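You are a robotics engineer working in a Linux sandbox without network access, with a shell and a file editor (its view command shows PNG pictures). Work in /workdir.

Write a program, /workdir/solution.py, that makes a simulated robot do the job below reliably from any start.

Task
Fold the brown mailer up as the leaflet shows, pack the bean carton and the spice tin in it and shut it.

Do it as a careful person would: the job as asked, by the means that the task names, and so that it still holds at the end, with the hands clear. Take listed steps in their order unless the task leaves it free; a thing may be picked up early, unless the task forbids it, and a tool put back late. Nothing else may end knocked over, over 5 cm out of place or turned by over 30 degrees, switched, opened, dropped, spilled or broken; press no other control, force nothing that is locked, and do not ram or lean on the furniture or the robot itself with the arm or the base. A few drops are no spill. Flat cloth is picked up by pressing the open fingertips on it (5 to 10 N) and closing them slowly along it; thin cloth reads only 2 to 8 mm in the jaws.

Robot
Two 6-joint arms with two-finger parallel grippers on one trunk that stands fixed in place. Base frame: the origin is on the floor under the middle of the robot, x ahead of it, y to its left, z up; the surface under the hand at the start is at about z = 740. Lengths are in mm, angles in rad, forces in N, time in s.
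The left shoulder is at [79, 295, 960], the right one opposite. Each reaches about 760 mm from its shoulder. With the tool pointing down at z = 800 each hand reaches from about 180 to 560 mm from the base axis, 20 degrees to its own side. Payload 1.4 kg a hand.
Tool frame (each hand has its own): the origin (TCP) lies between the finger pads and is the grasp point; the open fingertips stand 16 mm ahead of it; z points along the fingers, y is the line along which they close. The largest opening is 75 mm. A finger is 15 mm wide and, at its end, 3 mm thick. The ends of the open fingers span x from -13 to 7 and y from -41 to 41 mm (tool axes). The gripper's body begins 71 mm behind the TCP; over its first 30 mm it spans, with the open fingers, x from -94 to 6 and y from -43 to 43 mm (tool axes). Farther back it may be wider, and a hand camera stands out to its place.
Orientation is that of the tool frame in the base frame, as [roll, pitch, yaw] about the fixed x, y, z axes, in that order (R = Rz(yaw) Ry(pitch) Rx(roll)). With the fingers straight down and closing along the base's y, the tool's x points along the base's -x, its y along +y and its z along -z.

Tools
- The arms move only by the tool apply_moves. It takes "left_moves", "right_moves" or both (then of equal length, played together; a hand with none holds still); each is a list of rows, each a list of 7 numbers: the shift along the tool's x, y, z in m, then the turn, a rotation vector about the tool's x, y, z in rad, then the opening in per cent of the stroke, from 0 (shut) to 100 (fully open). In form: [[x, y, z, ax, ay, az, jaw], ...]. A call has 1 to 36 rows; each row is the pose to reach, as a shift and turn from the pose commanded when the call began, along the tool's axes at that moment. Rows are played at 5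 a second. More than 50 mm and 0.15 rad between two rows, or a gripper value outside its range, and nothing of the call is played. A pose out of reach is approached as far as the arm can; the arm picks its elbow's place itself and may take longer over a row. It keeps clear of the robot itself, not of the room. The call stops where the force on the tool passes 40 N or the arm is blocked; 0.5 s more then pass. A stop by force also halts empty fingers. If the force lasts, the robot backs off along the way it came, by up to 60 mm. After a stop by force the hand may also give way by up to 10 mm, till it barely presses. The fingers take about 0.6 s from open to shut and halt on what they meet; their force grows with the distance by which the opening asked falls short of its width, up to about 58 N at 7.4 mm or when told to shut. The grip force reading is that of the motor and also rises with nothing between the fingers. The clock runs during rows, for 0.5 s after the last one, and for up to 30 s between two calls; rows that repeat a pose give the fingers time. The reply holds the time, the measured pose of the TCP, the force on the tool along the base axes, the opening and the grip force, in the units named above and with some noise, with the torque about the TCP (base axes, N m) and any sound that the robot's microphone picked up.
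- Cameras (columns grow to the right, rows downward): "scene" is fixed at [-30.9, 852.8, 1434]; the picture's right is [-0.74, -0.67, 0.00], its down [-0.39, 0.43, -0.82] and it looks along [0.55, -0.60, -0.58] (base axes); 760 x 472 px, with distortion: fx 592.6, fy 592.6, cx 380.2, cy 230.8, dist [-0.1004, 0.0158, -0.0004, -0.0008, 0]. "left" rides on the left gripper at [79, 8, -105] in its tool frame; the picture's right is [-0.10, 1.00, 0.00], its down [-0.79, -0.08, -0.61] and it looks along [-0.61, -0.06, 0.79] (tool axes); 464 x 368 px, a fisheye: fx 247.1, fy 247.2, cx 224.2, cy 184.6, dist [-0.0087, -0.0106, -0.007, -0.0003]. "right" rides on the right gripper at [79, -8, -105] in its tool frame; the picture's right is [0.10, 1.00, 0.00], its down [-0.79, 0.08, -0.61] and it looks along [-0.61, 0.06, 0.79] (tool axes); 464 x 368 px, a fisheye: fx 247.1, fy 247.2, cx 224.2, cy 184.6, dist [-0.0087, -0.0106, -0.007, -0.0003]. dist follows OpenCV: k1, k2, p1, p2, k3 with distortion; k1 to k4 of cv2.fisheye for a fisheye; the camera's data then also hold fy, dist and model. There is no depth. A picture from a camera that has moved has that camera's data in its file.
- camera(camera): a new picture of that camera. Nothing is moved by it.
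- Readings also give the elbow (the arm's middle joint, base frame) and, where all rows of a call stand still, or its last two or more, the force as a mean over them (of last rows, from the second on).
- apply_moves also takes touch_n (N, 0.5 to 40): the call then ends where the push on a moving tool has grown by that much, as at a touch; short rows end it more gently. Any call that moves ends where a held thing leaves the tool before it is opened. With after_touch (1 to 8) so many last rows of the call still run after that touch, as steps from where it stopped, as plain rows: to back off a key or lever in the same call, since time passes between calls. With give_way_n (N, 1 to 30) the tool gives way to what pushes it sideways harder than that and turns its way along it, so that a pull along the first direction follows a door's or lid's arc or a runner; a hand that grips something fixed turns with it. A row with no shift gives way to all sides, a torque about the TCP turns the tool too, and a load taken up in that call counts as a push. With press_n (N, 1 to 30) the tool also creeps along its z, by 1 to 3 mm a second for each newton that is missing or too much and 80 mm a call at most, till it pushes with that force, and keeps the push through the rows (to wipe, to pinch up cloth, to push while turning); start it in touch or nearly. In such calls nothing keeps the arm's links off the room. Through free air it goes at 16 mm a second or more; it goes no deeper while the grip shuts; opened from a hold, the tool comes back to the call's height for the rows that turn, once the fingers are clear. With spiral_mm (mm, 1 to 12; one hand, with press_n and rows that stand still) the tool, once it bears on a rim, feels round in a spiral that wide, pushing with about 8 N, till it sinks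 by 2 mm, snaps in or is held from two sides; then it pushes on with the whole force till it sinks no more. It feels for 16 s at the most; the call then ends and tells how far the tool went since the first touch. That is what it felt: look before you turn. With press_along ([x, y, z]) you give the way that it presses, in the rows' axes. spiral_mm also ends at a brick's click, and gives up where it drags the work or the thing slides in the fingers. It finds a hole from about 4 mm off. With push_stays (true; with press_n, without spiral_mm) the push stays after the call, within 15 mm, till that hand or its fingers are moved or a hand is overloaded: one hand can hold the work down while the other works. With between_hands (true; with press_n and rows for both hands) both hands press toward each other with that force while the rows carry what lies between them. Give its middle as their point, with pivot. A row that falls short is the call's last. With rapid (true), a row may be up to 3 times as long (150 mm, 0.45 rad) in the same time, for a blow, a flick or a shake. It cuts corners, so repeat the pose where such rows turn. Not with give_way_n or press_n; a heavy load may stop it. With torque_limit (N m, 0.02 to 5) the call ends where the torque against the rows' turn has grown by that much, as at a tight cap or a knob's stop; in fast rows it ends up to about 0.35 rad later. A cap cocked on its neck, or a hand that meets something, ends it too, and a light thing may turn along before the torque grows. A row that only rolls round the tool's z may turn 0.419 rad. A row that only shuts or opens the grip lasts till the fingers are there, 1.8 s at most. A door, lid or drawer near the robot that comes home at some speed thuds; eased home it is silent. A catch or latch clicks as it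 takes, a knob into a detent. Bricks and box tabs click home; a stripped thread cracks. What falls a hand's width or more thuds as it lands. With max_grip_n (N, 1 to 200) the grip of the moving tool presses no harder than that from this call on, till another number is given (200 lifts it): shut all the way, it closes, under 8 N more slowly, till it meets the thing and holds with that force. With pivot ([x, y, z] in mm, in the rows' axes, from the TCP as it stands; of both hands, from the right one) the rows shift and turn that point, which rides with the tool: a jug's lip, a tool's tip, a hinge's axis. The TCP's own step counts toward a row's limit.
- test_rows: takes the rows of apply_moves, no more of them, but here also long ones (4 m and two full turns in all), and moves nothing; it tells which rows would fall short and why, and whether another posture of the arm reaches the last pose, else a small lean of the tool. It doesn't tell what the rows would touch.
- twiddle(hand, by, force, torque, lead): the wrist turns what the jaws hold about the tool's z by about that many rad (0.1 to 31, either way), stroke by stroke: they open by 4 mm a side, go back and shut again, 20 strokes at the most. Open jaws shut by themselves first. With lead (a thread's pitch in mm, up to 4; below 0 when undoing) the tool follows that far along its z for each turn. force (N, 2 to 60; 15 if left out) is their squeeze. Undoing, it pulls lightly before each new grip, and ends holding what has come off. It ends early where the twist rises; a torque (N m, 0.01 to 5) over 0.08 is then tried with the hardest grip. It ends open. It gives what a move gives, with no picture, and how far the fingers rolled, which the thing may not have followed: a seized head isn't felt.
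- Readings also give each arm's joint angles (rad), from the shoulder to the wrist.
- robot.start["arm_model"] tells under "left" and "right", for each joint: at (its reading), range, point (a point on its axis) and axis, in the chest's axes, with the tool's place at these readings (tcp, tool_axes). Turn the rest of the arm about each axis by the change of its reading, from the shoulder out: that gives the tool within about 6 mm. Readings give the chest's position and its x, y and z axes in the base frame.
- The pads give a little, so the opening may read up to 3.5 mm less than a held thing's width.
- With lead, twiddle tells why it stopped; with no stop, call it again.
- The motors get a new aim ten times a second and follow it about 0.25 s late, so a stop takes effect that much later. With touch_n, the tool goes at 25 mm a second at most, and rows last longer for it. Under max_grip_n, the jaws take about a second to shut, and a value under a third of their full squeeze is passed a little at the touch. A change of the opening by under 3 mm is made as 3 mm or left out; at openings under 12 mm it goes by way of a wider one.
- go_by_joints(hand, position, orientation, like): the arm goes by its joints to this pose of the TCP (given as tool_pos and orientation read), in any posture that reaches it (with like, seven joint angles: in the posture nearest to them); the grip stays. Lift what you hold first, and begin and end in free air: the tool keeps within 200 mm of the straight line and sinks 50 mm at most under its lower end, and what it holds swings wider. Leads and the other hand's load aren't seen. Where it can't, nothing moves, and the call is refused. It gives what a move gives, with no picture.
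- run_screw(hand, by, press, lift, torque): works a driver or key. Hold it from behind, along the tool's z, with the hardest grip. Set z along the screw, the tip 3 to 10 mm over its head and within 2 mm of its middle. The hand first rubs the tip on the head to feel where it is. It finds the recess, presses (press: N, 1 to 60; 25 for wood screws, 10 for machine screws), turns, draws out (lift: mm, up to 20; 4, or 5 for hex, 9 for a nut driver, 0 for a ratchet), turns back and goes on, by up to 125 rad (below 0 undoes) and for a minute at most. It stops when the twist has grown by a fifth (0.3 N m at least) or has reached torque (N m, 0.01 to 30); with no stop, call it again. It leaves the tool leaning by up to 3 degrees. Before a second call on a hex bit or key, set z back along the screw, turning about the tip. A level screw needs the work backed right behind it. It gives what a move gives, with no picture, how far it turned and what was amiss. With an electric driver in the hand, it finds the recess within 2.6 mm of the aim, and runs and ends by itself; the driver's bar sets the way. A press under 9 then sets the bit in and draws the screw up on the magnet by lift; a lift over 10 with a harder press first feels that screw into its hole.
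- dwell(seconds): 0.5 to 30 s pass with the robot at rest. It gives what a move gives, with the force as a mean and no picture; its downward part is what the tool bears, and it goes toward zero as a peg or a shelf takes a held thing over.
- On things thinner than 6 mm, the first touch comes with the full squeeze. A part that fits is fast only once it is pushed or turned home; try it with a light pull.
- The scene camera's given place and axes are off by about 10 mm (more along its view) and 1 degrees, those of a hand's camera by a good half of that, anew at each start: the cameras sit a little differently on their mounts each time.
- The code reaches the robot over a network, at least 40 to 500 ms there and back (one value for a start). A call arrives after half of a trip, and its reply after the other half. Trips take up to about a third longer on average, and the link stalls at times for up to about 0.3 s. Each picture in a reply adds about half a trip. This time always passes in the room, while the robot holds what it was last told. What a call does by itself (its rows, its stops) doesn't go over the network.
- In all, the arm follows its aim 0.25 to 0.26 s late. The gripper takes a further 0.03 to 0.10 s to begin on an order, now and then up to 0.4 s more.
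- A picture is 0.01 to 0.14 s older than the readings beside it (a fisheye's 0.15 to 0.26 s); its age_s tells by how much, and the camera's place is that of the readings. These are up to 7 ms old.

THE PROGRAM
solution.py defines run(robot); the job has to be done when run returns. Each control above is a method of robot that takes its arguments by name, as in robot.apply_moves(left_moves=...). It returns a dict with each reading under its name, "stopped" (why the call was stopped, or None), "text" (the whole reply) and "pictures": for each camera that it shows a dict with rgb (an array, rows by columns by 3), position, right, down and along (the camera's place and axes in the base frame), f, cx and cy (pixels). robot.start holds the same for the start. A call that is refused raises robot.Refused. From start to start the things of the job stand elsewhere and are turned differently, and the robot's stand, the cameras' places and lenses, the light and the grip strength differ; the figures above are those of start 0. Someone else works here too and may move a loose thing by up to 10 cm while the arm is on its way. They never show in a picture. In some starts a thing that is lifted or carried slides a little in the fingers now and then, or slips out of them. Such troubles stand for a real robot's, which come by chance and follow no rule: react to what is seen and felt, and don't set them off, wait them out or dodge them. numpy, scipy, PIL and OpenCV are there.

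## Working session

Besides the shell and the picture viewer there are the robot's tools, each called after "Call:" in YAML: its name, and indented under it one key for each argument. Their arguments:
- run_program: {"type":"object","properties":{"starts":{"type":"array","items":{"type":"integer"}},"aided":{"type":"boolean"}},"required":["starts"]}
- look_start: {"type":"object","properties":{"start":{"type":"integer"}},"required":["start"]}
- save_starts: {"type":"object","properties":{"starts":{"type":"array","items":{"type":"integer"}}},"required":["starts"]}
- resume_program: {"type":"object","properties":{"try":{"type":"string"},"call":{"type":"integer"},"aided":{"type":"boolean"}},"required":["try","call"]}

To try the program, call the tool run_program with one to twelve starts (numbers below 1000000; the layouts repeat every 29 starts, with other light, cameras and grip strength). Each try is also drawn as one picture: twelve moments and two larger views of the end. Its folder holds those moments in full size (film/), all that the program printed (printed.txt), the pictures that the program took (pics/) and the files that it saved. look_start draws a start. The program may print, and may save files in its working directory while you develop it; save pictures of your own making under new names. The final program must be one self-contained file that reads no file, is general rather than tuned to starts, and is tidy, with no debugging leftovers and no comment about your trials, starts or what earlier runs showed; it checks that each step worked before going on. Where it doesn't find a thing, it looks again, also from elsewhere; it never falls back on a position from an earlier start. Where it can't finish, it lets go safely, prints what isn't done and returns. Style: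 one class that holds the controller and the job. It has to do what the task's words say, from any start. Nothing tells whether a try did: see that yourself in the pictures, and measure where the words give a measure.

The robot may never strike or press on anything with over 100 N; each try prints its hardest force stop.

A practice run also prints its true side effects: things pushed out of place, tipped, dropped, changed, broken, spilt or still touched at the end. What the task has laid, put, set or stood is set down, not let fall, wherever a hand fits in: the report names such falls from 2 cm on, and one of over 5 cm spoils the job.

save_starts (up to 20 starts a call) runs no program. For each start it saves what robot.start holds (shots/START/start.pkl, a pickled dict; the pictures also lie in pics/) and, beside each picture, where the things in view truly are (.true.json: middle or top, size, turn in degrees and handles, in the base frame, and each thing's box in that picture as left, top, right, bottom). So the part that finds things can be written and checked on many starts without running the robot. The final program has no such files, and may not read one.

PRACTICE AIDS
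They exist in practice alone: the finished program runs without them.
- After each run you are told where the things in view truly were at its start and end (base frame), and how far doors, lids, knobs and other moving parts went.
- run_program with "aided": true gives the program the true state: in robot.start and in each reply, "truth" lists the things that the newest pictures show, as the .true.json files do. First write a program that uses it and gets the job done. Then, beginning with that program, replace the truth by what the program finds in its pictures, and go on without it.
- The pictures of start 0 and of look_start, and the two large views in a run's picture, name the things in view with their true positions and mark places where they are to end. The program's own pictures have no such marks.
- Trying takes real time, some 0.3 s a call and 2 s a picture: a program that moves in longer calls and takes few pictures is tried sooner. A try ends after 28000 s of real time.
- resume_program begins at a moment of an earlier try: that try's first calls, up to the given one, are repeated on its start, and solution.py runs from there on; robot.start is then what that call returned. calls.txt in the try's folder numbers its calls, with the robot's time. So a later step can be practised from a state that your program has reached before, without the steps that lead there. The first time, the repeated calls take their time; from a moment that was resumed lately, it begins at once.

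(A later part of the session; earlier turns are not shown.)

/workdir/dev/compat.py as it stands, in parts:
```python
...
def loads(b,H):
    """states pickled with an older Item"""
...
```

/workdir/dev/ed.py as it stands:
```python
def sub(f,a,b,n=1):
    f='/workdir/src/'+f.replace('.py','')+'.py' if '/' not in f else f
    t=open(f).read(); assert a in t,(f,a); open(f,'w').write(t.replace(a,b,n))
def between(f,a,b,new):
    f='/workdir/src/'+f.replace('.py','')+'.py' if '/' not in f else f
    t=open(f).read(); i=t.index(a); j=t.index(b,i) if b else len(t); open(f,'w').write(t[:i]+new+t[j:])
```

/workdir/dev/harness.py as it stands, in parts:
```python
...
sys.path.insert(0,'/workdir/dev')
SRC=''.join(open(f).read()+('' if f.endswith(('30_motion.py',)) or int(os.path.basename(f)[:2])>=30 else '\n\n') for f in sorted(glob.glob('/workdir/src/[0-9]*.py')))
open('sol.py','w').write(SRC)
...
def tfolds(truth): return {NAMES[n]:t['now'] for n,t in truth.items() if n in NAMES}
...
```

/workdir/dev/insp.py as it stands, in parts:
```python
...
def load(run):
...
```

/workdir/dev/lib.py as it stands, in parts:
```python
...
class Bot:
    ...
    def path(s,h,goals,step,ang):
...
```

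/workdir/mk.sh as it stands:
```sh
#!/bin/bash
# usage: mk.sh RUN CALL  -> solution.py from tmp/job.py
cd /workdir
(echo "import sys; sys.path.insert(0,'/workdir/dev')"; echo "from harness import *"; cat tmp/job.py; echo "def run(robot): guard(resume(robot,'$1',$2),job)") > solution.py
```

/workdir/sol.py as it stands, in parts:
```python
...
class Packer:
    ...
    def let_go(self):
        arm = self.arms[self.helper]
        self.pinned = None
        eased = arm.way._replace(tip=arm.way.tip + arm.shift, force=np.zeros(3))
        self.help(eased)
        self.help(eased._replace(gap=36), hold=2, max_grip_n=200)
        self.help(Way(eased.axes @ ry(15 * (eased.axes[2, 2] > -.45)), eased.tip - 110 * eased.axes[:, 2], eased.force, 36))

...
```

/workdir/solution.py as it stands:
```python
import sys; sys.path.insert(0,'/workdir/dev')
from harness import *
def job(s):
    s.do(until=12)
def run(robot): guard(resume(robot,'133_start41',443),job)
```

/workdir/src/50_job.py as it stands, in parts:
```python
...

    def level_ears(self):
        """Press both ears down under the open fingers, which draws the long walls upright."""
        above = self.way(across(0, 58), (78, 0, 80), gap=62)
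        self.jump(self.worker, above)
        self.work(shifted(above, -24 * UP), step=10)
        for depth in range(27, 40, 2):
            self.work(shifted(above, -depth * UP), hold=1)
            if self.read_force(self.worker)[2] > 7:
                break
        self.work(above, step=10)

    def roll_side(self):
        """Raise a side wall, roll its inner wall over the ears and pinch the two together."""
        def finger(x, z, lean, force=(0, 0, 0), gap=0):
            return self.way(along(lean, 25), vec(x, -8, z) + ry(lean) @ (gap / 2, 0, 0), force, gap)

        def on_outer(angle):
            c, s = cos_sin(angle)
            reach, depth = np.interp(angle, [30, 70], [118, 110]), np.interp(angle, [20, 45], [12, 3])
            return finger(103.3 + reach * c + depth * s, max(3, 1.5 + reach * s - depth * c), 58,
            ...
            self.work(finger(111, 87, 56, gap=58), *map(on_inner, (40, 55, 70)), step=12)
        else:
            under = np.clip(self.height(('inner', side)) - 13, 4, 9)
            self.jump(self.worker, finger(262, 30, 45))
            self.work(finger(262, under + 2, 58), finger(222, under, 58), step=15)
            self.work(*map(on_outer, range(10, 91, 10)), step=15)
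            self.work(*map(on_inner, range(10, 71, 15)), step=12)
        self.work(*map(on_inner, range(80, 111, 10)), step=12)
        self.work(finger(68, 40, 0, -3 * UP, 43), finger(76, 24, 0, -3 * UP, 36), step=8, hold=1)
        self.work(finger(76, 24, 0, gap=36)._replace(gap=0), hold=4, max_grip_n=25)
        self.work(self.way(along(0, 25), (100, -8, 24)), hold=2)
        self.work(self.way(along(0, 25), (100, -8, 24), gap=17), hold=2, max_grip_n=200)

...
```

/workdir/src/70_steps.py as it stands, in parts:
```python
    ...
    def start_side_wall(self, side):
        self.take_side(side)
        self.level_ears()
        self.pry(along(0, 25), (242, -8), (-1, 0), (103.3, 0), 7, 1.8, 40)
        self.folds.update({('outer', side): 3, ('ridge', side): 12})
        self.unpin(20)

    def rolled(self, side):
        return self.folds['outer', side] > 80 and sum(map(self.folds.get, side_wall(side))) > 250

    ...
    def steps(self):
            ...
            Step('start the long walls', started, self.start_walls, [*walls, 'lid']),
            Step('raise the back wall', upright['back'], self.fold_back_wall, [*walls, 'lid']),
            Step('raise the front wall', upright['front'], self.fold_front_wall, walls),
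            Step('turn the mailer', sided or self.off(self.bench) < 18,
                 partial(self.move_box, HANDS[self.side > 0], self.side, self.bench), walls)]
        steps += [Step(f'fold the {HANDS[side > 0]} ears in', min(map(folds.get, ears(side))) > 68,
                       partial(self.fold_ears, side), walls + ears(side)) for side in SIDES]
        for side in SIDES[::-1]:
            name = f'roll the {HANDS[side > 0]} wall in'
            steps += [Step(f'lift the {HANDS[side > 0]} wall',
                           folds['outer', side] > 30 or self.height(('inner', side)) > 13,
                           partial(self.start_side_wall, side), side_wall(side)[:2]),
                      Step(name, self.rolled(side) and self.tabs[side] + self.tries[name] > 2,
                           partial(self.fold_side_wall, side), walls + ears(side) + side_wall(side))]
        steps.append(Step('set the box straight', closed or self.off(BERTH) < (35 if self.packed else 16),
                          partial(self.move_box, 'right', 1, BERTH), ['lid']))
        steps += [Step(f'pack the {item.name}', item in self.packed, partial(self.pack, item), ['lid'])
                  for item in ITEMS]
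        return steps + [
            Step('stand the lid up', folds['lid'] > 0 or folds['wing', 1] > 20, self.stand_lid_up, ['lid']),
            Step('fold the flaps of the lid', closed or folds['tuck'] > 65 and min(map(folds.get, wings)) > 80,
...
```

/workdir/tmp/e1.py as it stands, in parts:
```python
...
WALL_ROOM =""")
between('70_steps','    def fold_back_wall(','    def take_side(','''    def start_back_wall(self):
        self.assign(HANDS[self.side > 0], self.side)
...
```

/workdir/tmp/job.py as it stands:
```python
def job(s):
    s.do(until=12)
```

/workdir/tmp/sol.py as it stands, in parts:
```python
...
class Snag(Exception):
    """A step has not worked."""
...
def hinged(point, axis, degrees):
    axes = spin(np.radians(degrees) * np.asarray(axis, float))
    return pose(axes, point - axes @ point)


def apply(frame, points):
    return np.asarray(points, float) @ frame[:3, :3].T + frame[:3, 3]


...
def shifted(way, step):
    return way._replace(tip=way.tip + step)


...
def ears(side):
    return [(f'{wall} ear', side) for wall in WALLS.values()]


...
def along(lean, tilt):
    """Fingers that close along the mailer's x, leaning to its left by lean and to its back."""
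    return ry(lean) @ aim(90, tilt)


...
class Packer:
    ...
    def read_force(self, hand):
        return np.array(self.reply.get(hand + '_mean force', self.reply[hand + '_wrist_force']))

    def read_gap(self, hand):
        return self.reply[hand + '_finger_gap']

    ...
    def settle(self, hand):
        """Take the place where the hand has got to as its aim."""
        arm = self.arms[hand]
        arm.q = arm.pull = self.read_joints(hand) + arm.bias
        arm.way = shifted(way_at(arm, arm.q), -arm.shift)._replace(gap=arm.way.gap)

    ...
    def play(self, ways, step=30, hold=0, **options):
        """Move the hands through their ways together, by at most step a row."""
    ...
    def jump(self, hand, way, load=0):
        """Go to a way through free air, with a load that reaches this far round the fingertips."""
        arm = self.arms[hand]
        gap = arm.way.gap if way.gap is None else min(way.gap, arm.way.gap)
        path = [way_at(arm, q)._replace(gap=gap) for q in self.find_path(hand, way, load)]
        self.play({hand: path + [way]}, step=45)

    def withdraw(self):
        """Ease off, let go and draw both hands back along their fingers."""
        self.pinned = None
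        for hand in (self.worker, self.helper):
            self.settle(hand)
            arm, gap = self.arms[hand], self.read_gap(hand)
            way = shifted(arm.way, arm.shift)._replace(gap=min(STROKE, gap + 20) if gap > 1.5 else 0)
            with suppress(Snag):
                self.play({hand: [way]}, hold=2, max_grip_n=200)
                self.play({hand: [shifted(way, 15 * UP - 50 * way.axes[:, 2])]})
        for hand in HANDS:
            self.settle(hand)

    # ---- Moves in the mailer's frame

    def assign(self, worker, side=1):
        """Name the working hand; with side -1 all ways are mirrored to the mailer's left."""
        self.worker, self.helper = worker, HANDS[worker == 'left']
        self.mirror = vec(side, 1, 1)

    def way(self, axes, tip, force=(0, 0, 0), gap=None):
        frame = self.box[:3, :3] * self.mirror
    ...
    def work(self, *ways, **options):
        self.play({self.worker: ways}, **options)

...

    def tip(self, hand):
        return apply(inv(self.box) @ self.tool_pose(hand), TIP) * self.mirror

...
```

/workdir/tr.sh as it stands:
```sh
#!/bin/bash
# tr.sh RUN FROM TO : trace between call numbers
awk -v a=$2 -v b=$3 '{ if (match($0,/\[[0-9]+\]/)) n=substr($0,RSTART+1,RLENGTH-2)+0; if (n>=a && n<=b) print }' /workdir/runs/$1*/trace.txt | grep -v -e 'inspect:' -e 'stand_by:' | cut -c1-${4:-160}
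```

```bash
cd /workdir; ./tr.sh 134_start41 443 562 200 | grep -v -e 'J4 lim' -e '   land'  -e view_mailer -e pin: -e unpin -e take_side -e pry: -e bear_down
```

```text
== 8 lift the left wall [443]
[452] level_ears:1384 l(78 -2 79.3) F(1 0 1) g62.1/0 | 
[453] level_ears:1385 l(77 -2 56.4) F(-1 -1 2) g62.1/0 | 
[454] level_ears:1387 l(76 -2 56.0) F(0 -2 4) g62.1/0 | bearL=93
[455] level_ears:1387 l(74 -2 55.2) F(0 -3 5) g62.1/0 | bearL=95
[456] level_ears:1387 l(73 -1 55.2) F(-0 -1 6) g62.0/0 | bearL=97
[457] level_ears:1387 l(71 -1 55.2) F(0 -3 6) g62.0/0 | bearL=99
[458] level_ears:1387 l(71 -0 54.4) F(0 -3 7) g62.0/0 | bearL=101
[459] level_ears:1387 l(70 -1 54.1) F(0 -3 8) g62.0/0 | bearL=103
[460] level_ears:1390 l(76 -2 81.8) F(-0 1 -1) g62.1/0 | bearL=91
[492] track | 
   seen off (2 0 0.2) outerL 4/4 topL 12/11
== 9 roll the left wall in [492]
[501] roll_side:1416 l(262 -10 29.7) F(0 -1 2) | 
[502] roll_side:1417 l(222 -10 8.3) F(1 2 -2) | 437 0 741 -90 
[503] roll_side:1418 l(120 -11 86.7) F(2 1 2) g57.7/0 | fearL=86 outerL=76 topL=24 innerL=7
[504] roll_side:1419 l(86 -13 70.4) F(0 -0 2) g55.0/1 | fearL=93 outerL=90 topL=57 innerL=12 bearL=97
[505] roll_side:1420 l(84 -11 56.5) F(1 -4 6) g49.0/1 | fearL=106 outerL=93 topL=44 innerL=70 bearL=100
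  [506] ['stopped in row 7 (left hand): the held thing left the tool; the commanded pose is now the measured one']
[506] roll_side:1421 l(85 -8 37.3) F(3 -5 12) g37.4/11 | fearL=89 outerL=89 topL=32 innerL=107 bearL=89
[507] roll_side:1422 l(89 -7 32.5) F(1 -10 28) g34.2/21 | innerL=111 back=76
[508] roll_side:1423 l(89 -7 32.2) F(-1 -9 27) g32.2/24 | topL=35
[509] roll_side:1424 l(93 -6 31.7) F(0 -10 27) g23.1/41 | topL=40 innerL=117
[510] press_tabs:1429 l(93 21 26.4) F(1 -11 19) g20.0/24 | 451 -2 741 -96 topL=48 back=79
[511] press_tabs:1430 l(97 26 23.6) F(3 -13 23) g10.3/23 | 453 -2 741 -97 topL=54 innerL=123 back=80
     ! r body-fearR 4@[ 40 -21  2.]
[512] press_tabs:1440 l(99 23 17.4) F(3 -11 26) g9.5/20 | topL=57
     ! r body-fearR 3@[ 41 -23  2.]
  [513] ['stopped in row 1 (left hand): the held thing left the tool; the commanded pose is now the measured one']
[514] press_tabs:1440 l(99 21 13.5) F(1 -6 26) g8.5/51 | 458 -4 741 -95 innerL=121
[515] press_tabs:1437 l(102 12 5.8) F(-1 2 19) g16.0/3 | 459 -3 743 -94 tilt 1 back=82
[516] press_tabs:1437 l(100 12 5.7) F(-1 3 20) g11.2/7 | 460 -1 743 -93 tilt 1 topL=60
[517] press_tabs:1440 l(101 9 2.5) F(-1 4 24) g11.1/6 | 461 -1 743 -93 tilt 1 innerL=119
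     ! r body-front 2@[ 40 -32  2.]
[518] press_tabs:1440 l(102 10 2.4) F(1 0 26) g11.1/6 | 
     ! l body-outerL 4@[-101  -2  13.]
[519] press_tabs:1440 l(103 10 0.2) F(0 -1 30) g11.1/6 | 
     ! l body-fearL 3@[-101  -2  11.] l body-outerL 3@[-101  -2  11.] l body-topL 3@[-101  -2  11.] l body-innerL 3@[-101  -2  11.]
[520] press_tabs:1440 l(103 10 0.2) F(2 -3 34) g11.1/6 | 
     ! l body-front 4@[-101  -2  10.] l body-fearL 2@[-101  -2  10.] l body-topL 1@[-101  -2  10.] l body-innerL 1@[-101  -2  10.]
  [521] ['stopped in row 2 (left hand): the force on the tool passed its limit at 41 N (the readings are from after the stop); the commanded']
[521] press_tabs:1440 l(97 19 9.5) F(2 -3 16) g14.6/2 | 461 -1 742 -93 topL=57
     ! l body-fearL 1@[-101  -2  8.]
SNAG stopped in row 2 (left hand): the force on the tool passed its limit at 41 N (the readings fold_side_wall:1787 press_tabs:1440
[522] withdraw:937 l(95 22 10.4) F(-2 -3 16) g34.8/0 | 461 4 742 -94 topL=49 innerL=109
     ! l body-front 2@[-98 -11 10.]
[523] withdraw:938 l(106 -27 48.8) F(-3 2 -3) g34.3/1 | 433 24 749 -86 tilt 4 topL=44 innerL=105 fearR=79 outerR=4
[524] withdraw:937 r(-55 17 8.3) F(0 0 -1) | 
[525] withdraw:938 r(-59 -12 63.2) F(1 2 -1) | 
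[561] track | 
   seen off (108 -44 90.1) fearL 67/80 outerL 77/50 topL 1/33 innerL 52/71 front -23/82 bearL 73/87 back -18/79 fearR 151/79 wingL 62/0 outerR -23/1 lid 86/0 innerR 33/1 topR 135/1 bearR -4/91 wingR 1
== 6 fold the right ears in [561]
[562] withdraw:937 r(-72 -137 301.1) F(-2 -0 -2) g74.8/0 | 
[562] withdraw:938 r(-72 -137 301.1) F(-2 -0 -2) g74.8/0 | 
```

```bash
cd /workdir/tmp; cat > a.py <<'E'
import sys; sys.path.insert(0,'/workdir/dev')
import harness as H, compat
from harness import *
def show(run,a,b):
    st=pickle.load(open('/workdir/runs/%s/states.pkl'%run,'rb')); last=None
    for n in range(a,b):
        if n not in st: continue
        s=compat.loads(st[n],H); f=tfolds(s['truth'])
        o='back %.1f front %.1f lid %.1f'%(f['back'],f['front'],f['lid'])+' R %.0f %.0f L %.0f %.0f'%tuple(f[k] for k in ears(1)+ears(-1))
        if o!=last: print(n,'t%.0f'%s['reply']['t'],o,' F',s['reply']['right_wrist_force'],s['reply']['left_wrist_force'])
        last=o
show('133_start41',289,450)
show('134_start41',450,462)
E
python3 a.py
```

```text
289 t545 back 131.5 front 16.9 lid -1.5 R 0 -9 L 0 -9  F [0.5, -0.6, 2.4] [1.5, -0.6, -1.4]
290 t548 back 128.3 front 17.2 lid -13.4 R 0 -9 L 0 -9  F [-1.0, -0.9, 4.5] [0.8, 4.2, 18.9]
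291 t551 back 83.6 front 17.2 lid -1.6 R 0 -9 L 0 -9  F [0.6, -0.5, 1.6] [-2.3, 6.5, 19.8]
292 t553 back 83.3 front 17.2 lid -1.6 R 0 -9 L 0 -9  F [-1.0, 0.3, 2.0] [0.3, -0.8, -1.5]
320 t613 back 83.3 front 37.7 lid -1.6 R 0 -9 L 0 -9  F [-0.4, -0.1, 16.8] [2.4, -0.3, -4.1]
321 t615 back 83.3 front 66.4 lid -1.6 R 0 -9 L 0 -9  F [-0.8, -4.5, 11.8] [-0.3, 3.4, -3.4]
322 t617 back 83.3 front 99.2 lid -1.6 R 0 -9 L 0 -9  F [-1.3, -4.1, 13.5] [-2.2, 4.3, 2.5]
323 t619 back 83.3 front 134.8 lid -1.6 R -1 -9 L -1 -9  F [0.3, -3.1, 10.6] [-2.2, 4.0, 4.6]
324 t621 back 83.3 front 140.0 lid -1.6 R -10 -9 L -10 -9  F [0.5, -2.7, 13.4] [-0.4, 3.8, 9.3]
325 t622 back 83.3 front 144.0 lid -1.6 R -20 -9 L -20 -9  F [-1.2, -3.9, 12.5] [-0.5, 5.4, 11.1]
326 t624 back 83.3 front 148.1 lid -1.6 R -31 -9 L -31 -9  F [-2.2, -3.1, 9.7] [-2.3, 7.6, 12.9]
327 t626 back 83.3 front 154.2 lid -1.6 R -54 -9 L -54 -9  F [0.2, 0.9, 13.8] [-0.3, 4.0, 11.0]
328 t628 back 83.3 front 137.1 lid -1.6 R -26 -9 L -26 -9  F [0.4, -1.9, 13.9] [1.9, -0.8, 0.5]
329 t630 back 83.3 front 87.7 lid -1.6 R -26 -9 L -26 -9  F [-1.0, -0.5, 13.6] [-0.2, -0.4, -0.6]
352 t687 back 81.3 front 89.2 lid -1.5 R -26 -9 L -26 -9  F [2.4, 2.4, 2.7] [-0.1, -1.2, 0.3]
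353 t693 back 81.1 front 87.6 lid -1.5 R -26 -9 L -26 -9  F [-3.0, -1.6, -0.3] [-1.1, 0.2, 0.0]
354 t695 back 80.2 front 87.4 lid -1.3 R -26 -9 L -26 -9  F [-0.1, 0.2, 1.0] [-1.3, -0.8, 0.0]
383 t757 back 80.3 front 87.4 lid -1.3 R -26 -10 L -26 -9  F [0.7, -0.2, 1.2] [-2.1, 0.7, 15.7]
384 t763 back 74.2 front 87.4 lid -1.3 R -26 166 L -26 -9  F [-3.0, -1.3, 2.1] [-2.2, 0.5, 16.0]
385 t767 back 74.7 front 87.4 lid -1.3 R -26 92 L -26 -9  F [0.1, 0.4, -2.0] [-3.0, 1.9, 16.0]
388 t778 back 74.7 front 85.0 lid -1.3 R 146 92 L -26 -9  F [1.1, -1.6, -1.4] [-1.9, 1.3, 16.6]
389 t782 back 74.7 front 83.7 lid -1.3 R 81 92 L -26 -9  F [0.1, 0.4, -1.5] [-1.1, 1.1, 16.2]
418 t842 back 75.2 front 83.7 lid -1.3 R 81 92 L -26 -10  F [-1.1, -0.7, 17.9] [-1.6, 0.9, 1.7]
419 t848 back 74.6 front 83.7 lid -1.3 R 81 92 L -26 164  F [-2.1, -1.4, 19.2] [-3.2, 1.3, 2.1]
420 t852 back 74.6 front 83.7 lid -1.3 R 81 92 L -26 91  F [-1.5, -1.5, 19.4] [0.1, -0.3, -1.9]
423 t863 back 74.6 front 81.3 lid -1.3 R 81 92 L 145 91  F [-1.3, -0.5, 20.5] [2.0, 1.0, -2.6]
424 t867 back 74.6 front 81.3 lid -1.3 R 81 92 L 79 91  F [-1.5, -0.1, 20.5] [0.5, 0.3, -3.2]
450 t917 back 74.6 front 81.3 lid -1.3 R 81 92 L 79 91  F [-3.0, -1.1, 18.4] [-0.4, 0.3, 0.4]
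453 t928 back 73.9 front 81.3 lid -1.3 R 81 92 L 79 92  F [-1.2, -0.2, 18.3] [-1.1, -0.9, 1.7]
454 t929 back 73.8 front 81.3 lid -1.3 R 81 92 L 79 93  F [-1.1, -1.0, 18.2] [-1.9, 0.3, 3.5]
455 t930 back 73.8 front 81.3 lid -1.3 R 81 92 L 79 95  F [-1.3, -0.5, 18.3] [-2.8, 0.0, 5.0]
456 t932 back 73.8 front 81.3 lid -1.3 R 81 92 L 79 97  F [-1.7, -0.8, 17.1] [-1.0, -0.5, 5.6]
457 t933 back 73.8 front 81.3 lid -1.3 R 81 92 L 79 99  F [-1.7, -0.9, 17.5] [-2.6, 0.3, 5.6]
458 t934 back 74.0 front 81.3 lid -1.3 R 81 92 L 79 101  F [-0.8, 0.3, 18.2] [-3.4, 0.4, 6.8]
459 t935 back 74.6 front 81.3 lid -1.3 R 81 92 L 79 103  F [-1.3, -0.6, 17.7] [-3.5, 0.2, 7.9]
460 t937 back 74.5 front 81.3 lid -1.3 R 81 92 L 79 91  F [-1.9, -1.8, 20.3] [1.2, 0.0, -1.0]
461 t942 back 74.5 front 81.3 lid -1.3 R 80 92 L 79 91  F [-1.6, 0.0, 18.6] [2.5, -0.6, -2.5]
```

```bash
cd /workdir/tmp; cat > e.py <<'E'
import sys; sys.path.insert(0,'/workdir/dev')
from ed import *
between('50_job','    def level_ears','    def roll_side','''    def draw_upright(self, end):
        """Pull a long wall in by its ear, so that the ear does not stand out over the side wall."""
        axes, tip = along(0, 46 if end > 0 else 20), vec(100, 34 if end > 0 else -24, 38)
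        above = self.way(axes, tip + (0, -20 * (end > 0), 50), gap=36)
        self.jump(self.worker, above)
        self.work(self.way(axes, tip), hold=1)
        self.work(self.way(axes, tip, gap=0), hold=4, max_grip_n=25)
        self.work(self.way(axes, tip - (0, 10 * end, 6), (0, -4 * end, -7)), step=3, hold=2)
        self.work(self.way(axes, tip - (0, 5 * end, 3)))
        self.work(self.way(axes, tip - (0, 5 * end, 3), gap=36), hold=2, max_grip_n=200)
        self.work(above)

''')
sub('70_steps',"""        self.level_ears()
""","""        if not self.rolled(-side):
            for end in WALLS:
                self.draw_upright(end)
""")
between('50_job','        self.work(finger(68, 40, 0',None,'''        for x, z, gap in ((64, 46, 46), (68, 40, 43), (72, 32, 40), (76, 24, 36)):
            self.work(finger(x, z, 0, -3 * UP, gap), step=8, hold=1)
            if self.read_force(self.worker)[2] > 14:
                raise Snag('the inner wall has caught on the ears')
        self.work(finger(76, 24, 0, gap=36)._replace(gap=0), hold=4, max_grip_n=25)
        self.work(self.way(along(0, 25), (100, -8, 24)), hold=2)

    def press_ridge(self, side, gap):
        """From astride a rolled wall, press on its top with the palm till it clicks or is home."""
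        axes, y, z, clicks = along(0, 46), 28, 21, self.tabs[side]
        self.let_go(17)
        self.work(self.way(axes, (100, y, 26)), step=8)
        self.work(self.way(axes, (100, y, 24), gap=gap), hold=5, max_grip_n=200 if gap else 14)
        for _ in range(14):
            _, drag, push = self.box[:3, :3].T @ self.read_force(self.worker)
            if push > 29 or self.tabs[side] > clicks:
                break
            if self.read_gap(self.worker) < gap - .8:
                self.let_go(15)
                self.work(self.way(axes, (100, y, z), gap=gap), hold=4)
            y, z = y + np.clip(.6 * drag, -5, 2) * (push > 6), z - np.interp(push, [6, 30], [3.5, 1.5])
            self.work(self.way(axes, (100, y, z)), step=3, hold=1)
        self.work(self.way(axes, (100, y, min(z + 8, 22))), self.way(axes, (100, 28, 22)), step=5)

    def press_tabs(self, side):
        """Press the tabs into their slots; one that rests on its slot's rim needs a squeeze as well."""
        for gap in (10, 0, 10, 0):
            if not self.tabs[side]:
                self.press_ridge(side, gap)
        self.press_ridge(side, 10)
        self.let_go(36)
        self.work(self.way(along(0, 25), (100, -8, 110)))
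''')
sub('30_motion','''    def tip(self, hand):''','''    def let_go(self, gap):
        """Open the working hand where it is."""
        arm = self.arms[self.worker]
        self.work(shifted(arm.way, arm.shift)._replace(gap=gap), hold=2, max_grip_n=200)

    def tip(self, hand):''')
between('30_motion','    def withdraw','    # ---- Moves in','''    def withdraw(self):
        """Ease off, let go and draw the hands back along their fingers, the working one first."""
        for hand in (self.worker, self.helper):
            self.settle(hand)
            arm, gap = self.arms[hand], self.read_gap(hand)
            way = shifted(arm.way, arm.shift)._replace(gap=min(STROKE, gap + 26) if gap > 1.5 else 0)
            with suppress(Snag):
                self.play({hand: [way]}, hold=2, max_grip_n=200)
                for distance in (50, 80, 110)[:1 if way.tip[2] > TABLE + 90 else 3]:
                    self.play({hand: [shifted(way, distance * (.3 * UP - way.axes[:, 2]))]}, step=20)
            self.pinned = None
        for hand in HANDS:
            self.settle(hand)

''')
sub('70_steps',"self.rolled(side) and self.tabs[side] + self.tries[name] > 2","self.rolled(side) and self.tabs[side] > 0")
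sub('70_steps',"""            name = f'roll the {HANDS[side > 0]} wall in'
""","")
sub('70_steps',"Step(name, self.rolled","Step(f'roll the {HANDS[side > 0]} wall in', self.rolled")
E
python3 e.py; cd ..; ./mk.sh 133_start41 443
```

```text
(no output)
```

Call:
resume_program:
  try: "133_start41"
  call: 443
  aided: true

```text
start 41: the program ran to its end; ended at 1340 s after 226 calls; force stops 0; side effects: none; picture: runs/135_start41/film.png
truly, at the start (base frame, mm): brown mailer middle [376.0, -12.0, 741.0], turned -94.0 degrees; bean carton middle [499.0, 350.0, 751.0], turned -21.0 degrees; brown mailer inside top [380.0, -13.0, 743.0], turned -94.0 degrees; spice tin middle [559.0, -252.0, 749.0], turned -167.0 degrees; brown mailer left front ear middle [291.0, 122.0, 741.0], turned to -0.0 degrees (shut 90.0, open 0.0); brown mailer left outer wall middle [386.0, 125.0, 741.0], turned to 0.0 degrees (shut 90.0, open 0.0); brown mailer left wall top middle [388.0, 162.0, 741.0], turned to 0.0 degrees (shut 90.0, open 0.0); brown mailer left inner wall middle [391.0, 199.0, 741.0], turned to 0.0 degrees (shut 90.0, open 0.0); brown mailer front wall middle [281.0, -6.0, 741.0], turned to 0.0 degrees (shut 90.0, open 0.0); brown mailer left back ear middle [479.0, 108.0, 741.0], turned to 0.0 degrees (shut 90.0, open 0.0); brown mailer back wall middle [472.0, -19.0, 741.0], turned to -0.0 degrees (shut 90.0, open 0.0); brown mailer right front ear middle [273.0, -133.0, 741.0], turned to -0.0 degrees (shut 90.0, open 0.0); brown mailer left lid wing middle [574.0, 92.0, 741.0], turned to 0.0 degrees (shut 90.0, open 0.0); brown mailer right outer wall middle [367.0, -149.0, 741.0], turned to 0.0 degrees (shut 90.0, open 0.0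); brown mailer lid middle [565.0, -25.0, 741.0], turned to -0.0 degrees (shut 90.0, open 0.0); brown mailer right inner wall middle [361.0, -223.0, 741.0], turned to 0.0 degrees (shut 90.0, open 0.0)
truly, at the end (base frame, mm): brown mailer middle [446.0, -1.0, 741.0], turned -87.0 degrees; bean carton middle [559.0, 406.0, 751.0], turned -51.0 degrees; brown mailer inside top [450.0, 0.0, 743.0], turned -87.0 degrees; spice tin middle [605.0, -376.0, 749.0], turned -167.0 degrees; brown mailer tuck flap middle [512.0, 3.0, 960.0], turned to -0.5 degrees (shut 90.0, open 0.0); brown mailer right lid wing middle [517.0, -114.0, 870.0], turned to 0.0 degrees (shut 90.0, open 0.0); brown mailer right wall top middle [452.0, -101.0, 810.0], turned to 90.3 degrees (shut 90.0, open 0.0); brown mailer lid middle [510.0, 3.0, 869.0], turned to -0.9 degrees (shut 90.0, open 0.0); brown mailer left lid wing middle [503.0, 120.0, 870.0], turned to 0.0 degrees (shut 90.0, open 0.0); brown mailer left wall top middle [440.0, 99.0, 810.0], turned to 87.9 degrees (shut 90.0, open 0.0); brown mailer right outer wall middle [452.0, -104.0, 776.0], turned to 89.6 degrees (shut 90.0, open 0.0); brown mailer right inner wall middle [451.0, -97.0, 776.0], turned to 89.1 degrees (shut 90.0, open 0.0); brown mailer left outer wall middle [440.0, 103.0, 776.0], turned to 89.6 degrees (shut 90.0, open 0.0); brown mailer left inner wall middle [440.0, 96.0, 776.0], turned to 91.5 degrees (shut 90.0, open 0.0); brown mailer front wall middle [384.0, -4.0, 775.0], turned to 89.3 degrees (shut 90.0, open 0.0); brown mailer back wall middle [508.0, 3.0, 776.0], turned to 89.3 degrees (shut 90.0, open 0.0)
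truly, parts that move: brown mailer left front ear turns from 90 (shut) to 0 (open) degrees: -0 at the start, -0 to 99.1 on the way, 89.5 at the end; brown mailer left outer wall turns from 90 (shut) to 0 (open) degrees: 0 at the start, 0 to 91.4 on the way, 89.6 at the end; brown mailer left wall top turns from 90 (shut) to 0 (open) degrees: 0 at the start, 0 to 89.3 on the way, 87.9 at the end; brown mailer left inner wall turns from 90 (shut) to 0 (open) degrees: 0 at the start, -1 to 121.2 on the way, 91.5 at the end; brown mailer front wall turns from 90 (shut) to 0 (open) degrees: 0 at the start, 0 to 89.3 on the way, 89.3 at the end; brown mailer left back ear turns from 90 (shut) to 0 (open) degrees: 0 at the start, 0 to 97.9 on the way, 89.5 at the end; brown mailer back wall turns from 90 (shut) to 0 (open) degrees: -0 at the start, -0 to 89.3 on the way, 89.3 at the end; brown mailer right front ear turns from 90 (shut) to 0 (open) degrees: -0 at the start, -0 to 90 on the way, 89.5 at the end
[669] end | 446 -1 741 -87 fearL=90 outerL=90 topL=88 innerL=92 front=89 bearL=90 back=89 fearR=90 outerR=90 innerR=89 topR=90 bearR=90
8:443 9:497 10:569 11:607
```

```bash
cd /workdir; ./tr.sh 135_start41 443 800 200 | grep -v -e 'J4 lim' -e '   land'  -e view_mailer -e pin: -e unpin -e take_side -e pry: -e bear_down
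```

```text
== 8 lift the left wall [443]
[452] draw_upright:1391 l(100 -25 87.4) F(1 0 1) g36.0/0 | 
[453] draw_upright:1392 l(101 -25 37.0) F(0 0 2) g36.0/0 | 
[454] draw_upright:1393 l(99 -23 36.3) F(0 -2 1) g2.3/28 | fearL=90
[455] draw_upright:1394 l(99 -16 30.3) F(-0 -5 6) g2.3/26 | 437 0 741 -90 front=88
[456] draw_upright:1395 l(97 -18 33.5) F(-3 4 -2) g2.3/25 | 437 1 742 -90 
[457] draw_upright:1396 l(100 -24 34.0) F(-1 2 -2) g36.4/0 | 437 1 741 -90 fearL=79 front=87
[458] draw_upright:1397 l(98 -23 87.7) F(0 1 -1) g36.4/0 | 
[459] draw_upright:1391 l(102 13 86.6) F(-1 2 -1) g36.4/0 | 
[460] draw_upright:1392 l(102 32 35.5) F(1 -2 2) g36.4/0 | 
[461] draw_upright:1393 l(100 33 36.3) F(1 -3 1) g2.3/28 | bearL=89
[462] draw_upright:1394 l(98 25 30.7) F(-1 5 7) g2.3/28 | 436 1 741 -90 back=78
[463] draw_upright:1395 l(99 31 36.6) F(-1 -0 -5) g2.3/28 | 
[464] draw_upright:1396 l(100 32 36.9) F(-0 0 -2) g36.4/0 | 
[465] draw_upright:1397 l(99 18 90.6) F(-0 2 -0) g36.4/0 | 
[497] track | 
   seen off (2 0 0.4) outerL 5/4 topL 9/12
== 9 roll the left wall in [497]
[506] roll_side:1423 l(262 -11 29.5) F(-0 -0 2) | 
[507] roll_side:1424 l(223 -10 7.5) F(2 2 -2) | 
[508] roll_side:1425 l(120 -11 87.2) F(1 -0 2) g57.7/0 | fearL=87 outerL=76 topL=25 innerL=7 front=82
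[509] roll_side:1426 l(87 -13 69.6) F(-1 0 -0) g54.9/1 | fearL=89 outerL=88 topL=60 innerL=12 bearL=93
[510] roll_side:1427 l(85 -11 55.9) F(2 -3 4) g48.9/0 | fearL=99 outerL=91 topL=52 innerL=65 bearL=98
[511] roll_side:1429 l(84 -11 44.3) F(1 -2 3) g46.1/1 | fearL=89 outerL=89 innerL=80 bearL=91
[512] roll_side:1429 l(85 -9 40.0) F(-1 -2 4) g43.2/1 | topL=48 innerL=90 bearL=89
[513] roll_side:1429 l(86 -8 32.8) F(-2 -2 7) g40.3/1 | topL=45 innerL=98
[514] roll_side:1429 l(87 -8 27.0) F(0 -4 12) g35.5/4 | innerL=105
[515] roll_side:1432 l(90 -6 27.5) F(-0 -2 2) g26.5/21 | topL=44 innerL=114
[516] roll_side:1433 l(93 -6 27.3) F(-4 -1 3) g21.4/21 | topL=47 innerL=116 back=79
[517] let_go:964 l(92 -7 27.2) F(0 -0 0) g18.6/14 | topL=51
  [518] ['stopped in row 4 (left hand): the held thing left the tool; the commanded pose is now the measured one']
[519] press_ridge:1439 l(97 24 22.2) F(-1 -1 2) g18.5/1 | 438 1 741 -90 innerL=121 back=82
  [520] ['stopped in row 4 (left hand): the held thing left the tool; the commanded pose is now the measured one']
[521] press_ridge:1440 l(98 25 21.6) F(-0 -2 1) g10.1/3 | topL=58
[522] press_ridge:1449 l(99 26 19.3) F(1 -8 15) g10.1/2 | 
     ! l body-topL 3@[-100  25  18.] l body-innerL 3@[-100  25  18.]
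[523] press_ridge:1449 l(98 26 20.0) F(1 -5 14) g10.1/2 | topL=63 innerL=116
     ! l body-topL 1@[-100  20  15.] l body-innerL 1@[-100  20  15.]
[524] press_ridge:1449 l(98 27 20.2) F(2 -5 18) g10.1/2 | topL=65 innerL=114
     ! l body-fearL 2@[-100  16  12.] l body-outerL 3@[-100  16  12.] l body-topL -1@[-100  16  12.]
[525] press_ridge:1449 l(97 27 20.7) F(2 -5 18) g10.3/2 | topL=68 innerL=111
     ! l body-fearL -0@[-100  13  9.] l body-outerL 2@[-100  15  11.]
[526] press_ridge:1449 l(96 28 21.3) F(4 -5 21) g10.3/3 | topL=72 innerL=107
     ! l body-fearL -1@[-100  12  8.]
[527] press_ridge:1449 l(96 28 21.9) F(3 -3 20) g10.1/3 | topL=76 innerL=103 back=83
  [528] ['heard: click, click']
[528] press_ridge:1449 l(96 28 21.8) F(4 -6 23) g10.1/3 | topL=80 innerL=100 front=84
     ! l body-front 3@[-100  5  2.] l body-topL 0@[-100  6  3.]
  [529] ['stopped in row 6 (left hand): the held thing left the tool; the commanded pose is now the measured one']
[530] press_ridge:1450 l(99 25 20.7) F(-2 -2 -1) g10.1/1 | front=88 back=88
[531] let_go:964 l(98 24 20.5) F(-0 -1 -2) g17.0/0 | 
[532] press_ridge:1439 l(98 25 25.3) F(-1 2 -3) g17.0/0 | 
[533] press_ridge:1440 l(98 26 22.6) F(0 -2 3) g10.1/1 | 
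[534] press_ridge:1449 l(99 28 18.0) F(1 -2 6) g10.1/0 | 
[535] press_ridge:1449 l(98 28 17.1) F(1 -7 16) g10.1/0 | 
     ! l body-topL 2@[-100  25  14.] l body-innerL 2@[-100  25  14.] l body-outerL 4@[-100  25  14.]
[536] press_ridge:1449 l(98 29 17.9) F(2 -5 17) g10.1/1 | topL=85 innerL=95
     ! l body-fearL 3@[-100  20  11.]
[537] press_ridge:1449 l(97 29 18.4) F(3 -6 18) g10.3/1 | topL=89 innerL=92
[538] press_ridge:1449 l(97 30 19.2) F(3 -6 20) g10.3/2 | 
[539] press_ridge:1449 l(96 30 20.3) F(3 -5 19) g10.4/2 | 
     ! l body-front 4@[-100  10  4.]
[540] press_ridge:1449 l(96 30 21.0) F(3 -4 21) g10.7/4 | 
     ! l body-front 0@[-100  7  1.]
[541] press_ridge:1449 l(95 31 21.4) F(4 -6 25) g10.9/4 | 
     ! l body-front -1@[-100  6  0.]
[542] press_ridge:1449 l(95 31 22.7) F(6 -4 27) g11.3/7 | 
[543] press_ridge:1449 l(95 31 22.9) F(7 -1 24) g11.3/7 | 
[544] press_ridge:1449 l(94 31 22.4) F(7 -3 27) g11.4/7 | 
[545] press_ridge:1449 l(95 32 22.7) F(8 -3 28) g11.4/8 | 
[546] press_ridge:1449 l(95 31 22.0) F(8 -1 27) g11.6/9 | 
[547] press_ridge:1449 l(95 30 20.3) F(9 -1 28) g11.7/9 | 
[548] press_ridge:1450 l(98 25 20.4) F(-1 0 -1) g10.3/1 | 
[549] let_go:964 l(99 25 20.7) F(-1 2 -2) g36.3/0 | 
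[550] press_tabs:1459 l(96 -2 111.6) F(0 1 -2) g36.3/0 | 
[569] track | 
   seen off (3 -1 -0.0) fearL 90/90 outerL 90/90 topL 90/88 innerL 90/91 front 90/88 bearL 90/90 back 90/88
== 10 lift the right wall [569]
[607] track | 
   seen off (3 -1 -0.2) outerR 4/4 topR 12/10
== 11 roll the right wall in [607]
[616] roll_side:1423 r(264 -12 27.7) F(0 0 1) | 
[617] roll_side:1424 r(225 -15 6.6) F(2 1 -2) | 
[618] roll_side:1425 r(123 -13 83.5) F(1 1 1) g57.7/0 | fearR=88 outerR=76 innerR=6 topR=22
[619] roll_side:1426 r(88 -16 66.0) F(-1 -1 1) g55.0/1 | outerR=89 innerR=12 topR=62
[620] roll_side:1427 r(87 -14 52.5) F(2 -2 5) g49.0/1 | fearR=90 innerR=17 topR=100
[621] roll_side:1429 r(88 -14 41.9) F(0 -2 4) g46.1/1 | innerR=34
[622] roll_side:1429 r(91 -13 35.9) F(-1 -1 4) g43.2/1 | innerR=44 bearR=90
[623] roll_side:1429 r(93 -12 26.7) F(-1 -1 4) g40.3/1 | innerR=55
[624] roll_side:1429 r(94 -13 19.6) F(-1 -2 4) g37.4/1 | innerR=60
[625] roll_side:1432 r(91 -11 21.7) F(-1 -0 -0) g22.4/21 | 438 0 741 -90 innerR=76 topR=89
[626] roll_side:1433 r(95 -11 21.7) F(-2 2 1) g15.3/20 | innerR=98 topR=74
[627] let_go:964 r(96 -11 22.2) F(-3 2 1) g16.8/10 | innerR=94 topR=76
  [628] ['heard: click, click']
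[628] press_ridge:1439 r(101 19 18.5) F(-2 -1 1) g16.6/1 | 446 0 741 -86 innerR=98 topR=81
[629] press_ridge:1440 r(99 21 18.5) F(-2 -4 4) g9.8/3 | 447 0 741 -86 
     ! l body-fearL 4@[-39 -14  2.] l body-innerL 0@[-39 -14  2.]
[630] press_ridge:1450 r(99 21 17.6) F(-0 -5 5) g9.9/3 | 
[631] let_go:964 r(97 21 18.1) F(0 -1 0) g16.6/0 | 
[632] press_ridge:1439 r(101 22 20.9) F(-3 3 -3) g16.9/0 | 
[633] press_ridge:1440 r(100 22 18.7) F(-2 -1 2) g10.0/1 | 447 -1 741 -86 
[634] press_ridge:1449 r(100 24 15.0) F(2 -9 14) g10.0/2 | innerR=93 topR=87
[635] press_ridge:1449 r(99 24 16.6) F(1 -4 12) g10.1/2 | innerR=90 topR=91
     ! r body-outerR 3@[101  7 15.] r body-topR 3@[101  7 15.] r body-innerR 3@[101  7 15.]
[636] press_ridge:1449 r(99 25 16.3) F(2 -5 16) g10.1/3 | 
     ! r body-outerR 0@[101  5 12.] r body-topR 0@[101  5 12.] r body-innerR 1@[101  5 12.] r body-front 4@[101  5 12.] r body-fearR 3@[101  5 12.]
[637] press_ridge:1449 r(99 25 16.8) F(2 -6 20) g10.3/3 | 
     ! r body-front -0@[100  2  9.] r body-fearR 2@[101  3 10.] r body-outerR -1@[101  3 10.] r body-innerR 0@[101  3 10.]
[638] press_ridge:1449 r(97 26 18.8) F(2 -6 21) g10.7/5 | back=89
     ! r body-front -1@[100  0  8.] r body-fearR 1@[100  0  8.] r body-topR 1@[100 -2  7.]
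[639] press_ridge:1449 r(96 26 19.4) F(3 -4 21) g10.7/5 | 
     ! r body-topR 2@[100 -3  6.] r body-innerR 2@[100 -3  6.]
[640] press_ridge:1449 r(95 26 19.7) F(4 -4 25) g10.8/6 | 
     ! r body-outerR 1@[100 -7  2.]
[641] press_ridge:1449 r(95 27 20.2) F(4 -5 26) g10.9/6 | 
[642] press_ridge:1449 r(95 27 20.9) F(6 -2 25) g11.2/8 | 
     ! r body-outerR 2@[ 99 -11 -1.]
[643] press_ridge:1449 r(95 27 21.4) F(6 -3 27) g11.2/7 | 
[644] press_ridge:1449 r(96 27 21.1) F(6 -2 28) g11.4/9 | 
[645] press_ridge:1449 r(96 27 19.3) F(6 -2 28) g11.4/9 | 
[646] press_ridge:1449 r(96 26 18.4) F(8 -3 28) g11.4/9 | 
[647] press_ridge:1449 r(96 26 18.4) F(7 -2 30) g11.6/10 | 
  [648] ['stopped in row 11 (right hand): the held thing left the tool; the commanded pose is now the measured one']
[648] press_ridge:1450 r(98 29 22.8) F(0 -0 0) g10.0/1 | 446 -1 741 -87 
     ! r body-front 1@[ 99 -20 -6.] r body-fearR 4@[100 -2 11.] r body-topR 4@[100  2 14.] r body-innerR 4@[100  2 14.]
[649] let_go:964 r(100 26 20.7) F(-0 1 -2) g36.0/0 | 
[650] press_tabs:1459 r(98 -7 110.4) F(0 -0 -2) g36.0/0 | 
[669] track | 
   seen off (3 0 0.4) front 90/89 back 90/89 fearR 90/90 outerR 90/90 innerR 90/89 topR 90/90 bearR 90/90
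[669] end | 446 -1 741 -87 fearL=90 outerL=90 topL=88 innerL=92 front=89 bearL=90 back=89 fearR=90 outerR=90 innerR=89 topR=90 bearR=90
```

```bash
cd /workdir; ls runs | tail -3; sed -n '/def draw_upright/,/def roll_side/p;/def press_ridge/,$p' src/50_job.py
```

```text
133_start56
134_start41
135_start41
    def draw_upright(self, end):
        """Pull a long wall in by its ear, so that the ear does not stand out over the side wall."""
        axes, tip = along(0, 46 if end > 0 else 20), vec(100, 34 if end > 0 else -24, 38)
        above = self.way(axes, tip + (0, -20 * (end > 0), 50), gap=36)
        self.jump(self.worker, above)
        self.work(self.way(axes, tip), hold=1)
        self.work(self.way(axes, tip, gap=0), hold=4, max_grip_n=25)
        self.work(self.way(axes, tip - (0, 10 * end, 6), (0, -4 * end, -7)), step=3, hold=2)
        self.work(self.way(axes, tip - (0, 5 * end, 3)))
        self.work(self.way(axes, tip - (0, 5 * end, 3), gap=36), hold=2, max_grip_n=200)
        self.work(above)

    def roll_side(self):
    def press_ridge(self, side, gap):
        """From astride a rolled wall, press on its top with the palm till it clicks or is home."""
        axes, y, z, clicks = along(0, 46), 28, 21, self.tabs[side]
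        self.let_go(17)
        self.work(self.way(axes, (100, y, 26)), step=8)
        self.work(self.way(axes, (100, y, 24), gap=gap), hold=5, max_grip_n=200 if gap else 14)
        for _ in range(14):
            _, drag, push = self.box[:3, :3].T @ self.read_force(self.worker)
            if push > 29 or self.tabs[side] > clicks:
                break
            if self.read_gap(self.worker) < gap - .8:
                self.let_go(15)
                self.work(self.way(axes, (100, y, z), gap=gap), hold=4)
            y, z = y + np.clip(.6 * drag, -5, 2) * (push > 6), z - np.interp(push, [6, 30], [3.5, 1.5])
            self.work(self.way(axes, (100, y, z)), step=3, hold=1)
        self.work(self.way(axes, (100, y, min(z + 8, 22))), self.way(axes, (100, 28, 22)), step=5)

    def press_tabs(self, side):
        """Press the tabs into their slots; one that rests on its slot's rim needs a squeeze as well."""
        for gap in (10, 0, 10, 0):
            if not self.tabs[side]:
                self.press_ridge(side, gap)
        self.press_ridge(side, 10)
        self.let_go(36)
        self.work(self.way(along(0, 25), (100, -8, 110)))
```

```bash
cd /workdir/tmp; cat > e.py <<'E'
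import sys; sys.path.insert(0,'/workdir/dev')
from ed import *
between('50_job','    def draw_upright','    def roll_side','''    def draw_upright(self, end):
        """Pull a long wall in by its ear, so that the ear does not stand out over the side wall."""
        def on_ear(angle, gap, push=0, back=0):
            swing = hinged(vec(0, end * 61.7, 1.5), (end, 0, 0), angle - 90)
            axes = swing[:3, :3] @ along(0, 46 if end > 0 else 22)
            tip = apply(swing, (100, 28 if end > 0 else -22, 33)) - back * axes[:, 2]
            return self.way(axes, tip, push * vec(0, -.6 * end, -.8), gap)

        rest = np.clip(self.folds[WALLS[end]], 72, 88)
        self.jump(self.worker, on_ear(rest, 36, back=70))
        self.work(on_ear(rest, 36), hold=1)
        self.work(on_ear(rest, 0), hold=4, max_grip_n=25)
        self.work(on_ear(92, 0, 8), step=3, hold=2)
        self.work(on_ear(88, 0))
        self.let_go(36)
        self.work(on_ear(88, 36, back=70))

''')
between('50_job','        for x, z, gap in ((64, 46','    def press_tabs','''        for x, z, gap in ((64, 46, 46), (68, 40, 43), (72, 32, 40), (76, 24, 36)):
            self.work(finger(x, z, 0, -3 * UP, gap), step=8, hold=1)
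            if self.read_force(self.worker)[2] > 11:
                break
        self.work(finger(x, z, 0, gap=gap)._replace(gap=0), hold=4, max_grip_n=25)
        self.work(self.way(along(0, 25), (100, -8, z)), hold=2)
        if self.read_gap(self.worker) > 33:
            raise Snag('the inner wall has caught on the ears')

    def press_ridge(self, side, gap, limit):
        """From astride a rolled wall, press on its top with the palm, up to the limit or a click."""
        axes, y, z, clicks = along(0, 46), 28, 21, self.tabs[side]
        self.let_go(max(12, self.read_gap(self.worker)) + 5)
        self.work(self.way(axes, (100, y, 27)), step=8)
        self.work(self.way(axes, (100, y, 24), gap=gap), hold=5, max_grip_n=200 if gap else 14)
        for _ in range(14):
            _, drag, push = self.box[:3, :3].T @ self.read_force(self.worker)
            if push > limit or self.tabs[side] > clicks:
                break
            if self.read_gap(self.worker) < gap - .8:
                self.let_go(15)
                self.work(self.way(axes, (100, y, z), gap=gap), hold=4)
            y, z = y + np.clip(.6 * drag, -5, 2) * (push > 6), z - np.interp(push, [6, 30], [3.5, 1.5])
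            self.work(self.way(axes, (100, y, z)), step=3, hold=1)
        self.work(self.way(axes, (100, y, min(z + 8, 22))), self.way(axes, (100, 28, 22)), step=5)

''')
sub('50_job',"""        for gap in (10, 0, 10, 0):
            if not self.tabs[side]:
                self.press_ridge(side, gap)
        self.press_ridge(side, 10)""","""        for gap, limit in ((10, 27), (0, 29), (10, 33), (0, 33)):
            if not self.tabs[side]:
                self.press_ridge(side, gap, limit)
        self.press_ridge(side, 10, 26)""")
E
python3 e.py; cd ..; ./mk.sh 133_start30 660
```

```text
(no output)
```

Call:
resume_program:
  try: "133_start30"
  call: 660
  aided: true

```text
start 30: the program ran to its end; ended at 1440 s after 62 calls; force stops 0; side effects: none; picture: runs/136_start30/film.png
truly, at the start (base frame, mm): brown mailer middle [500.0, -110.0, 741.0], turned 6.0 degrees; bean carton middle [385.0, 253.0, 751.0], turned -91.0 degrees; brown mailer inside top [500.0, -106.0, 743.0], turned 6.0 degrees; spice tin middle [363.0, -505.0, 749.0], turned -159.0 degrees; brown mailer left lid wing middle [363.0, 66.0, 741.0], turned to 0.0 degrees (shut 90.0, open 0.0); brown mailer left back ear middle [363.0, -30.0, 741.0], turned to 0.0 degrees (shut 90.0, open 0.0); brown mailer left inner wall middle [290.0, -133.0, 741.0], turned to 0.0 degrees (shut 90.0, open 0.0); brown mailer left wall top middle [326.0, -129.0, 741.0], turned to 0.0 degrees (shut 90.0, open 0.0); brown mailer left outer wall middle [363.0, -125.0, 741.0], turned to 0.0 degrees (shut 90.0, open 0.0); brown mailer lid middle [480.0, 78.0, 741.0], turned to -0.0 degrees (shut 90.0, open 0.0); brown mailer back wall middle [490.0, -15.0, 741.0], turned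 to -0.0 degrees (shut 90.0, open 0.0); brown mailer tuck flap middle [471.0, 168.0, 741.0], turned to -0.0 degrees (shut 90.0, open 0.0); brown mailer left front ear middle [383.0, -217.0, 741.0], turned to -0.0 degrees (shut 90.0, open 0.0); brown mailer front wall middle [510.0, -205.0, 741.0], turned to 0.0 degrees (shut 90.0, open 0.0); brown mailer right lid wing middle [597.0, 91.0, 741.0], turned to 0.0 degrees (shut 90.0, open 0.0); brown mailer right back ear middle [617.0, -3.0, 741.0], turned to 0.0 degrees (shut 90.0, open 0.0)
truly, at the end (base frame, mm): brown mailer middle [443.0, -1.0, 741.0], turned -90.0 degrees; bean carton middle [245.0, 431.0, 751.0], turned -112.0 degrees; brown mailer inside top [447.0, -1.0, 743.0], turned -90.0 degrees; spice tin middle [363.0, -505.0, 749.0], turned -159.0 degrees; brown mailer tuck flap middle [515.0, -1.0, 959.0], turned to -1.1 degrees (shut 90.0, open 0.0); brown mailer right lid wing middle [509.0, -119.0, 870.0], turned to -0.0 degrees (shut 90.0, open 0.0); brown mailer right wall top middle [443.0, -101.0, 810.0], turned to 89.2 degrees (shut 90.0, open 0.0); brown mailer lid middle [509.0, -1.0, 869.0], turned to -3.1 degrees (shut 90.0, open 0.0); brown mailer right outer wall middle [443.0, -105.0, 776.0], turned to 89.6 degrees (shut 90.0, open 0.0); brown mailer right inner wall middle [443.0, -98.0, 776.0], turned to 90.2 degrees (shut 90.0, open 0.0); brown mailer left lid wing middle [508.0, 116.0, 870.0], turned to -0.0 degrees (shut 90.0, open 0.0); brown mailer left wall top middle [442.0, 99.0, 810.0], turned to 88.2 degrees (shut 90.0, open 0.0); brown mailer left outer wall middle [442.0, 102.0, 776.0], turned to 89.6 degrees (shut 90.0, open 0.0); brown mailer left inner wall middle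 [442.0, 95.0, 776.0], turned to 91.2 degrees (shut 90.0, open 0.0); brown mailer front wall middle [381.0, -1.0, 775.0], turned to 89.4 degrees (shut 90.0, open 0.0); brown mailer back wall middle [504.0, -1.0, 776.0], turned to 89.4 degrees (shut 90.0, open 0.0)
truly, parts that move: brown mailer left lid wing turns from 90 (shut) to 0 (open) degrees: 0 at the start, 0 to 0 on the way, -0 at the end; brown mailer left back ear turns from 90 (shut) to 0 (open) degrees: 0 at the start, -33 to 163.2 on the way, 89.5 at the end; brown mailer left inner wall turns from 90 (shut) to 0 (open) degrees: 0 at the start, -1 to 119 on the way, 91.2 at the end; brown mailer left wall top turns from 90 (shut) to 0 (open) degrees: 0 at the start, -0.1 to 89.8 on the way, 88.2 at the end; brown mailer left outer wall turns from 90 (shut) to 0 (open) degrees: 0 at the start, 0 to 90.7 on the way, 89.6 at the end; brown mailer lid turns from 90 (shut) to 0 (open) degrees: -0 at the start, -32.2 to 48.7 on the way, -3.1 at the end; brown mailer back wall turns from 90 (shut) to 0 (open) degrees: -0 at the start, -0 to 150.2 on the way, 89.4 at the end; brown mailer tuck flap turns from 90 (shut) to 0 (open) degrees: -0 at the start, -1.3 to 1.1 on the way, -1.1 at the end
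[722] end | 443 -1 741 -90 bearL=90 innerL=91 topL=88 outerL=90 lid=-3 back=89 tuck=-1 fearL=90 front=89 bearR=90 fearR=90 outerR=90 topR=89 innerR=90
11:660
```

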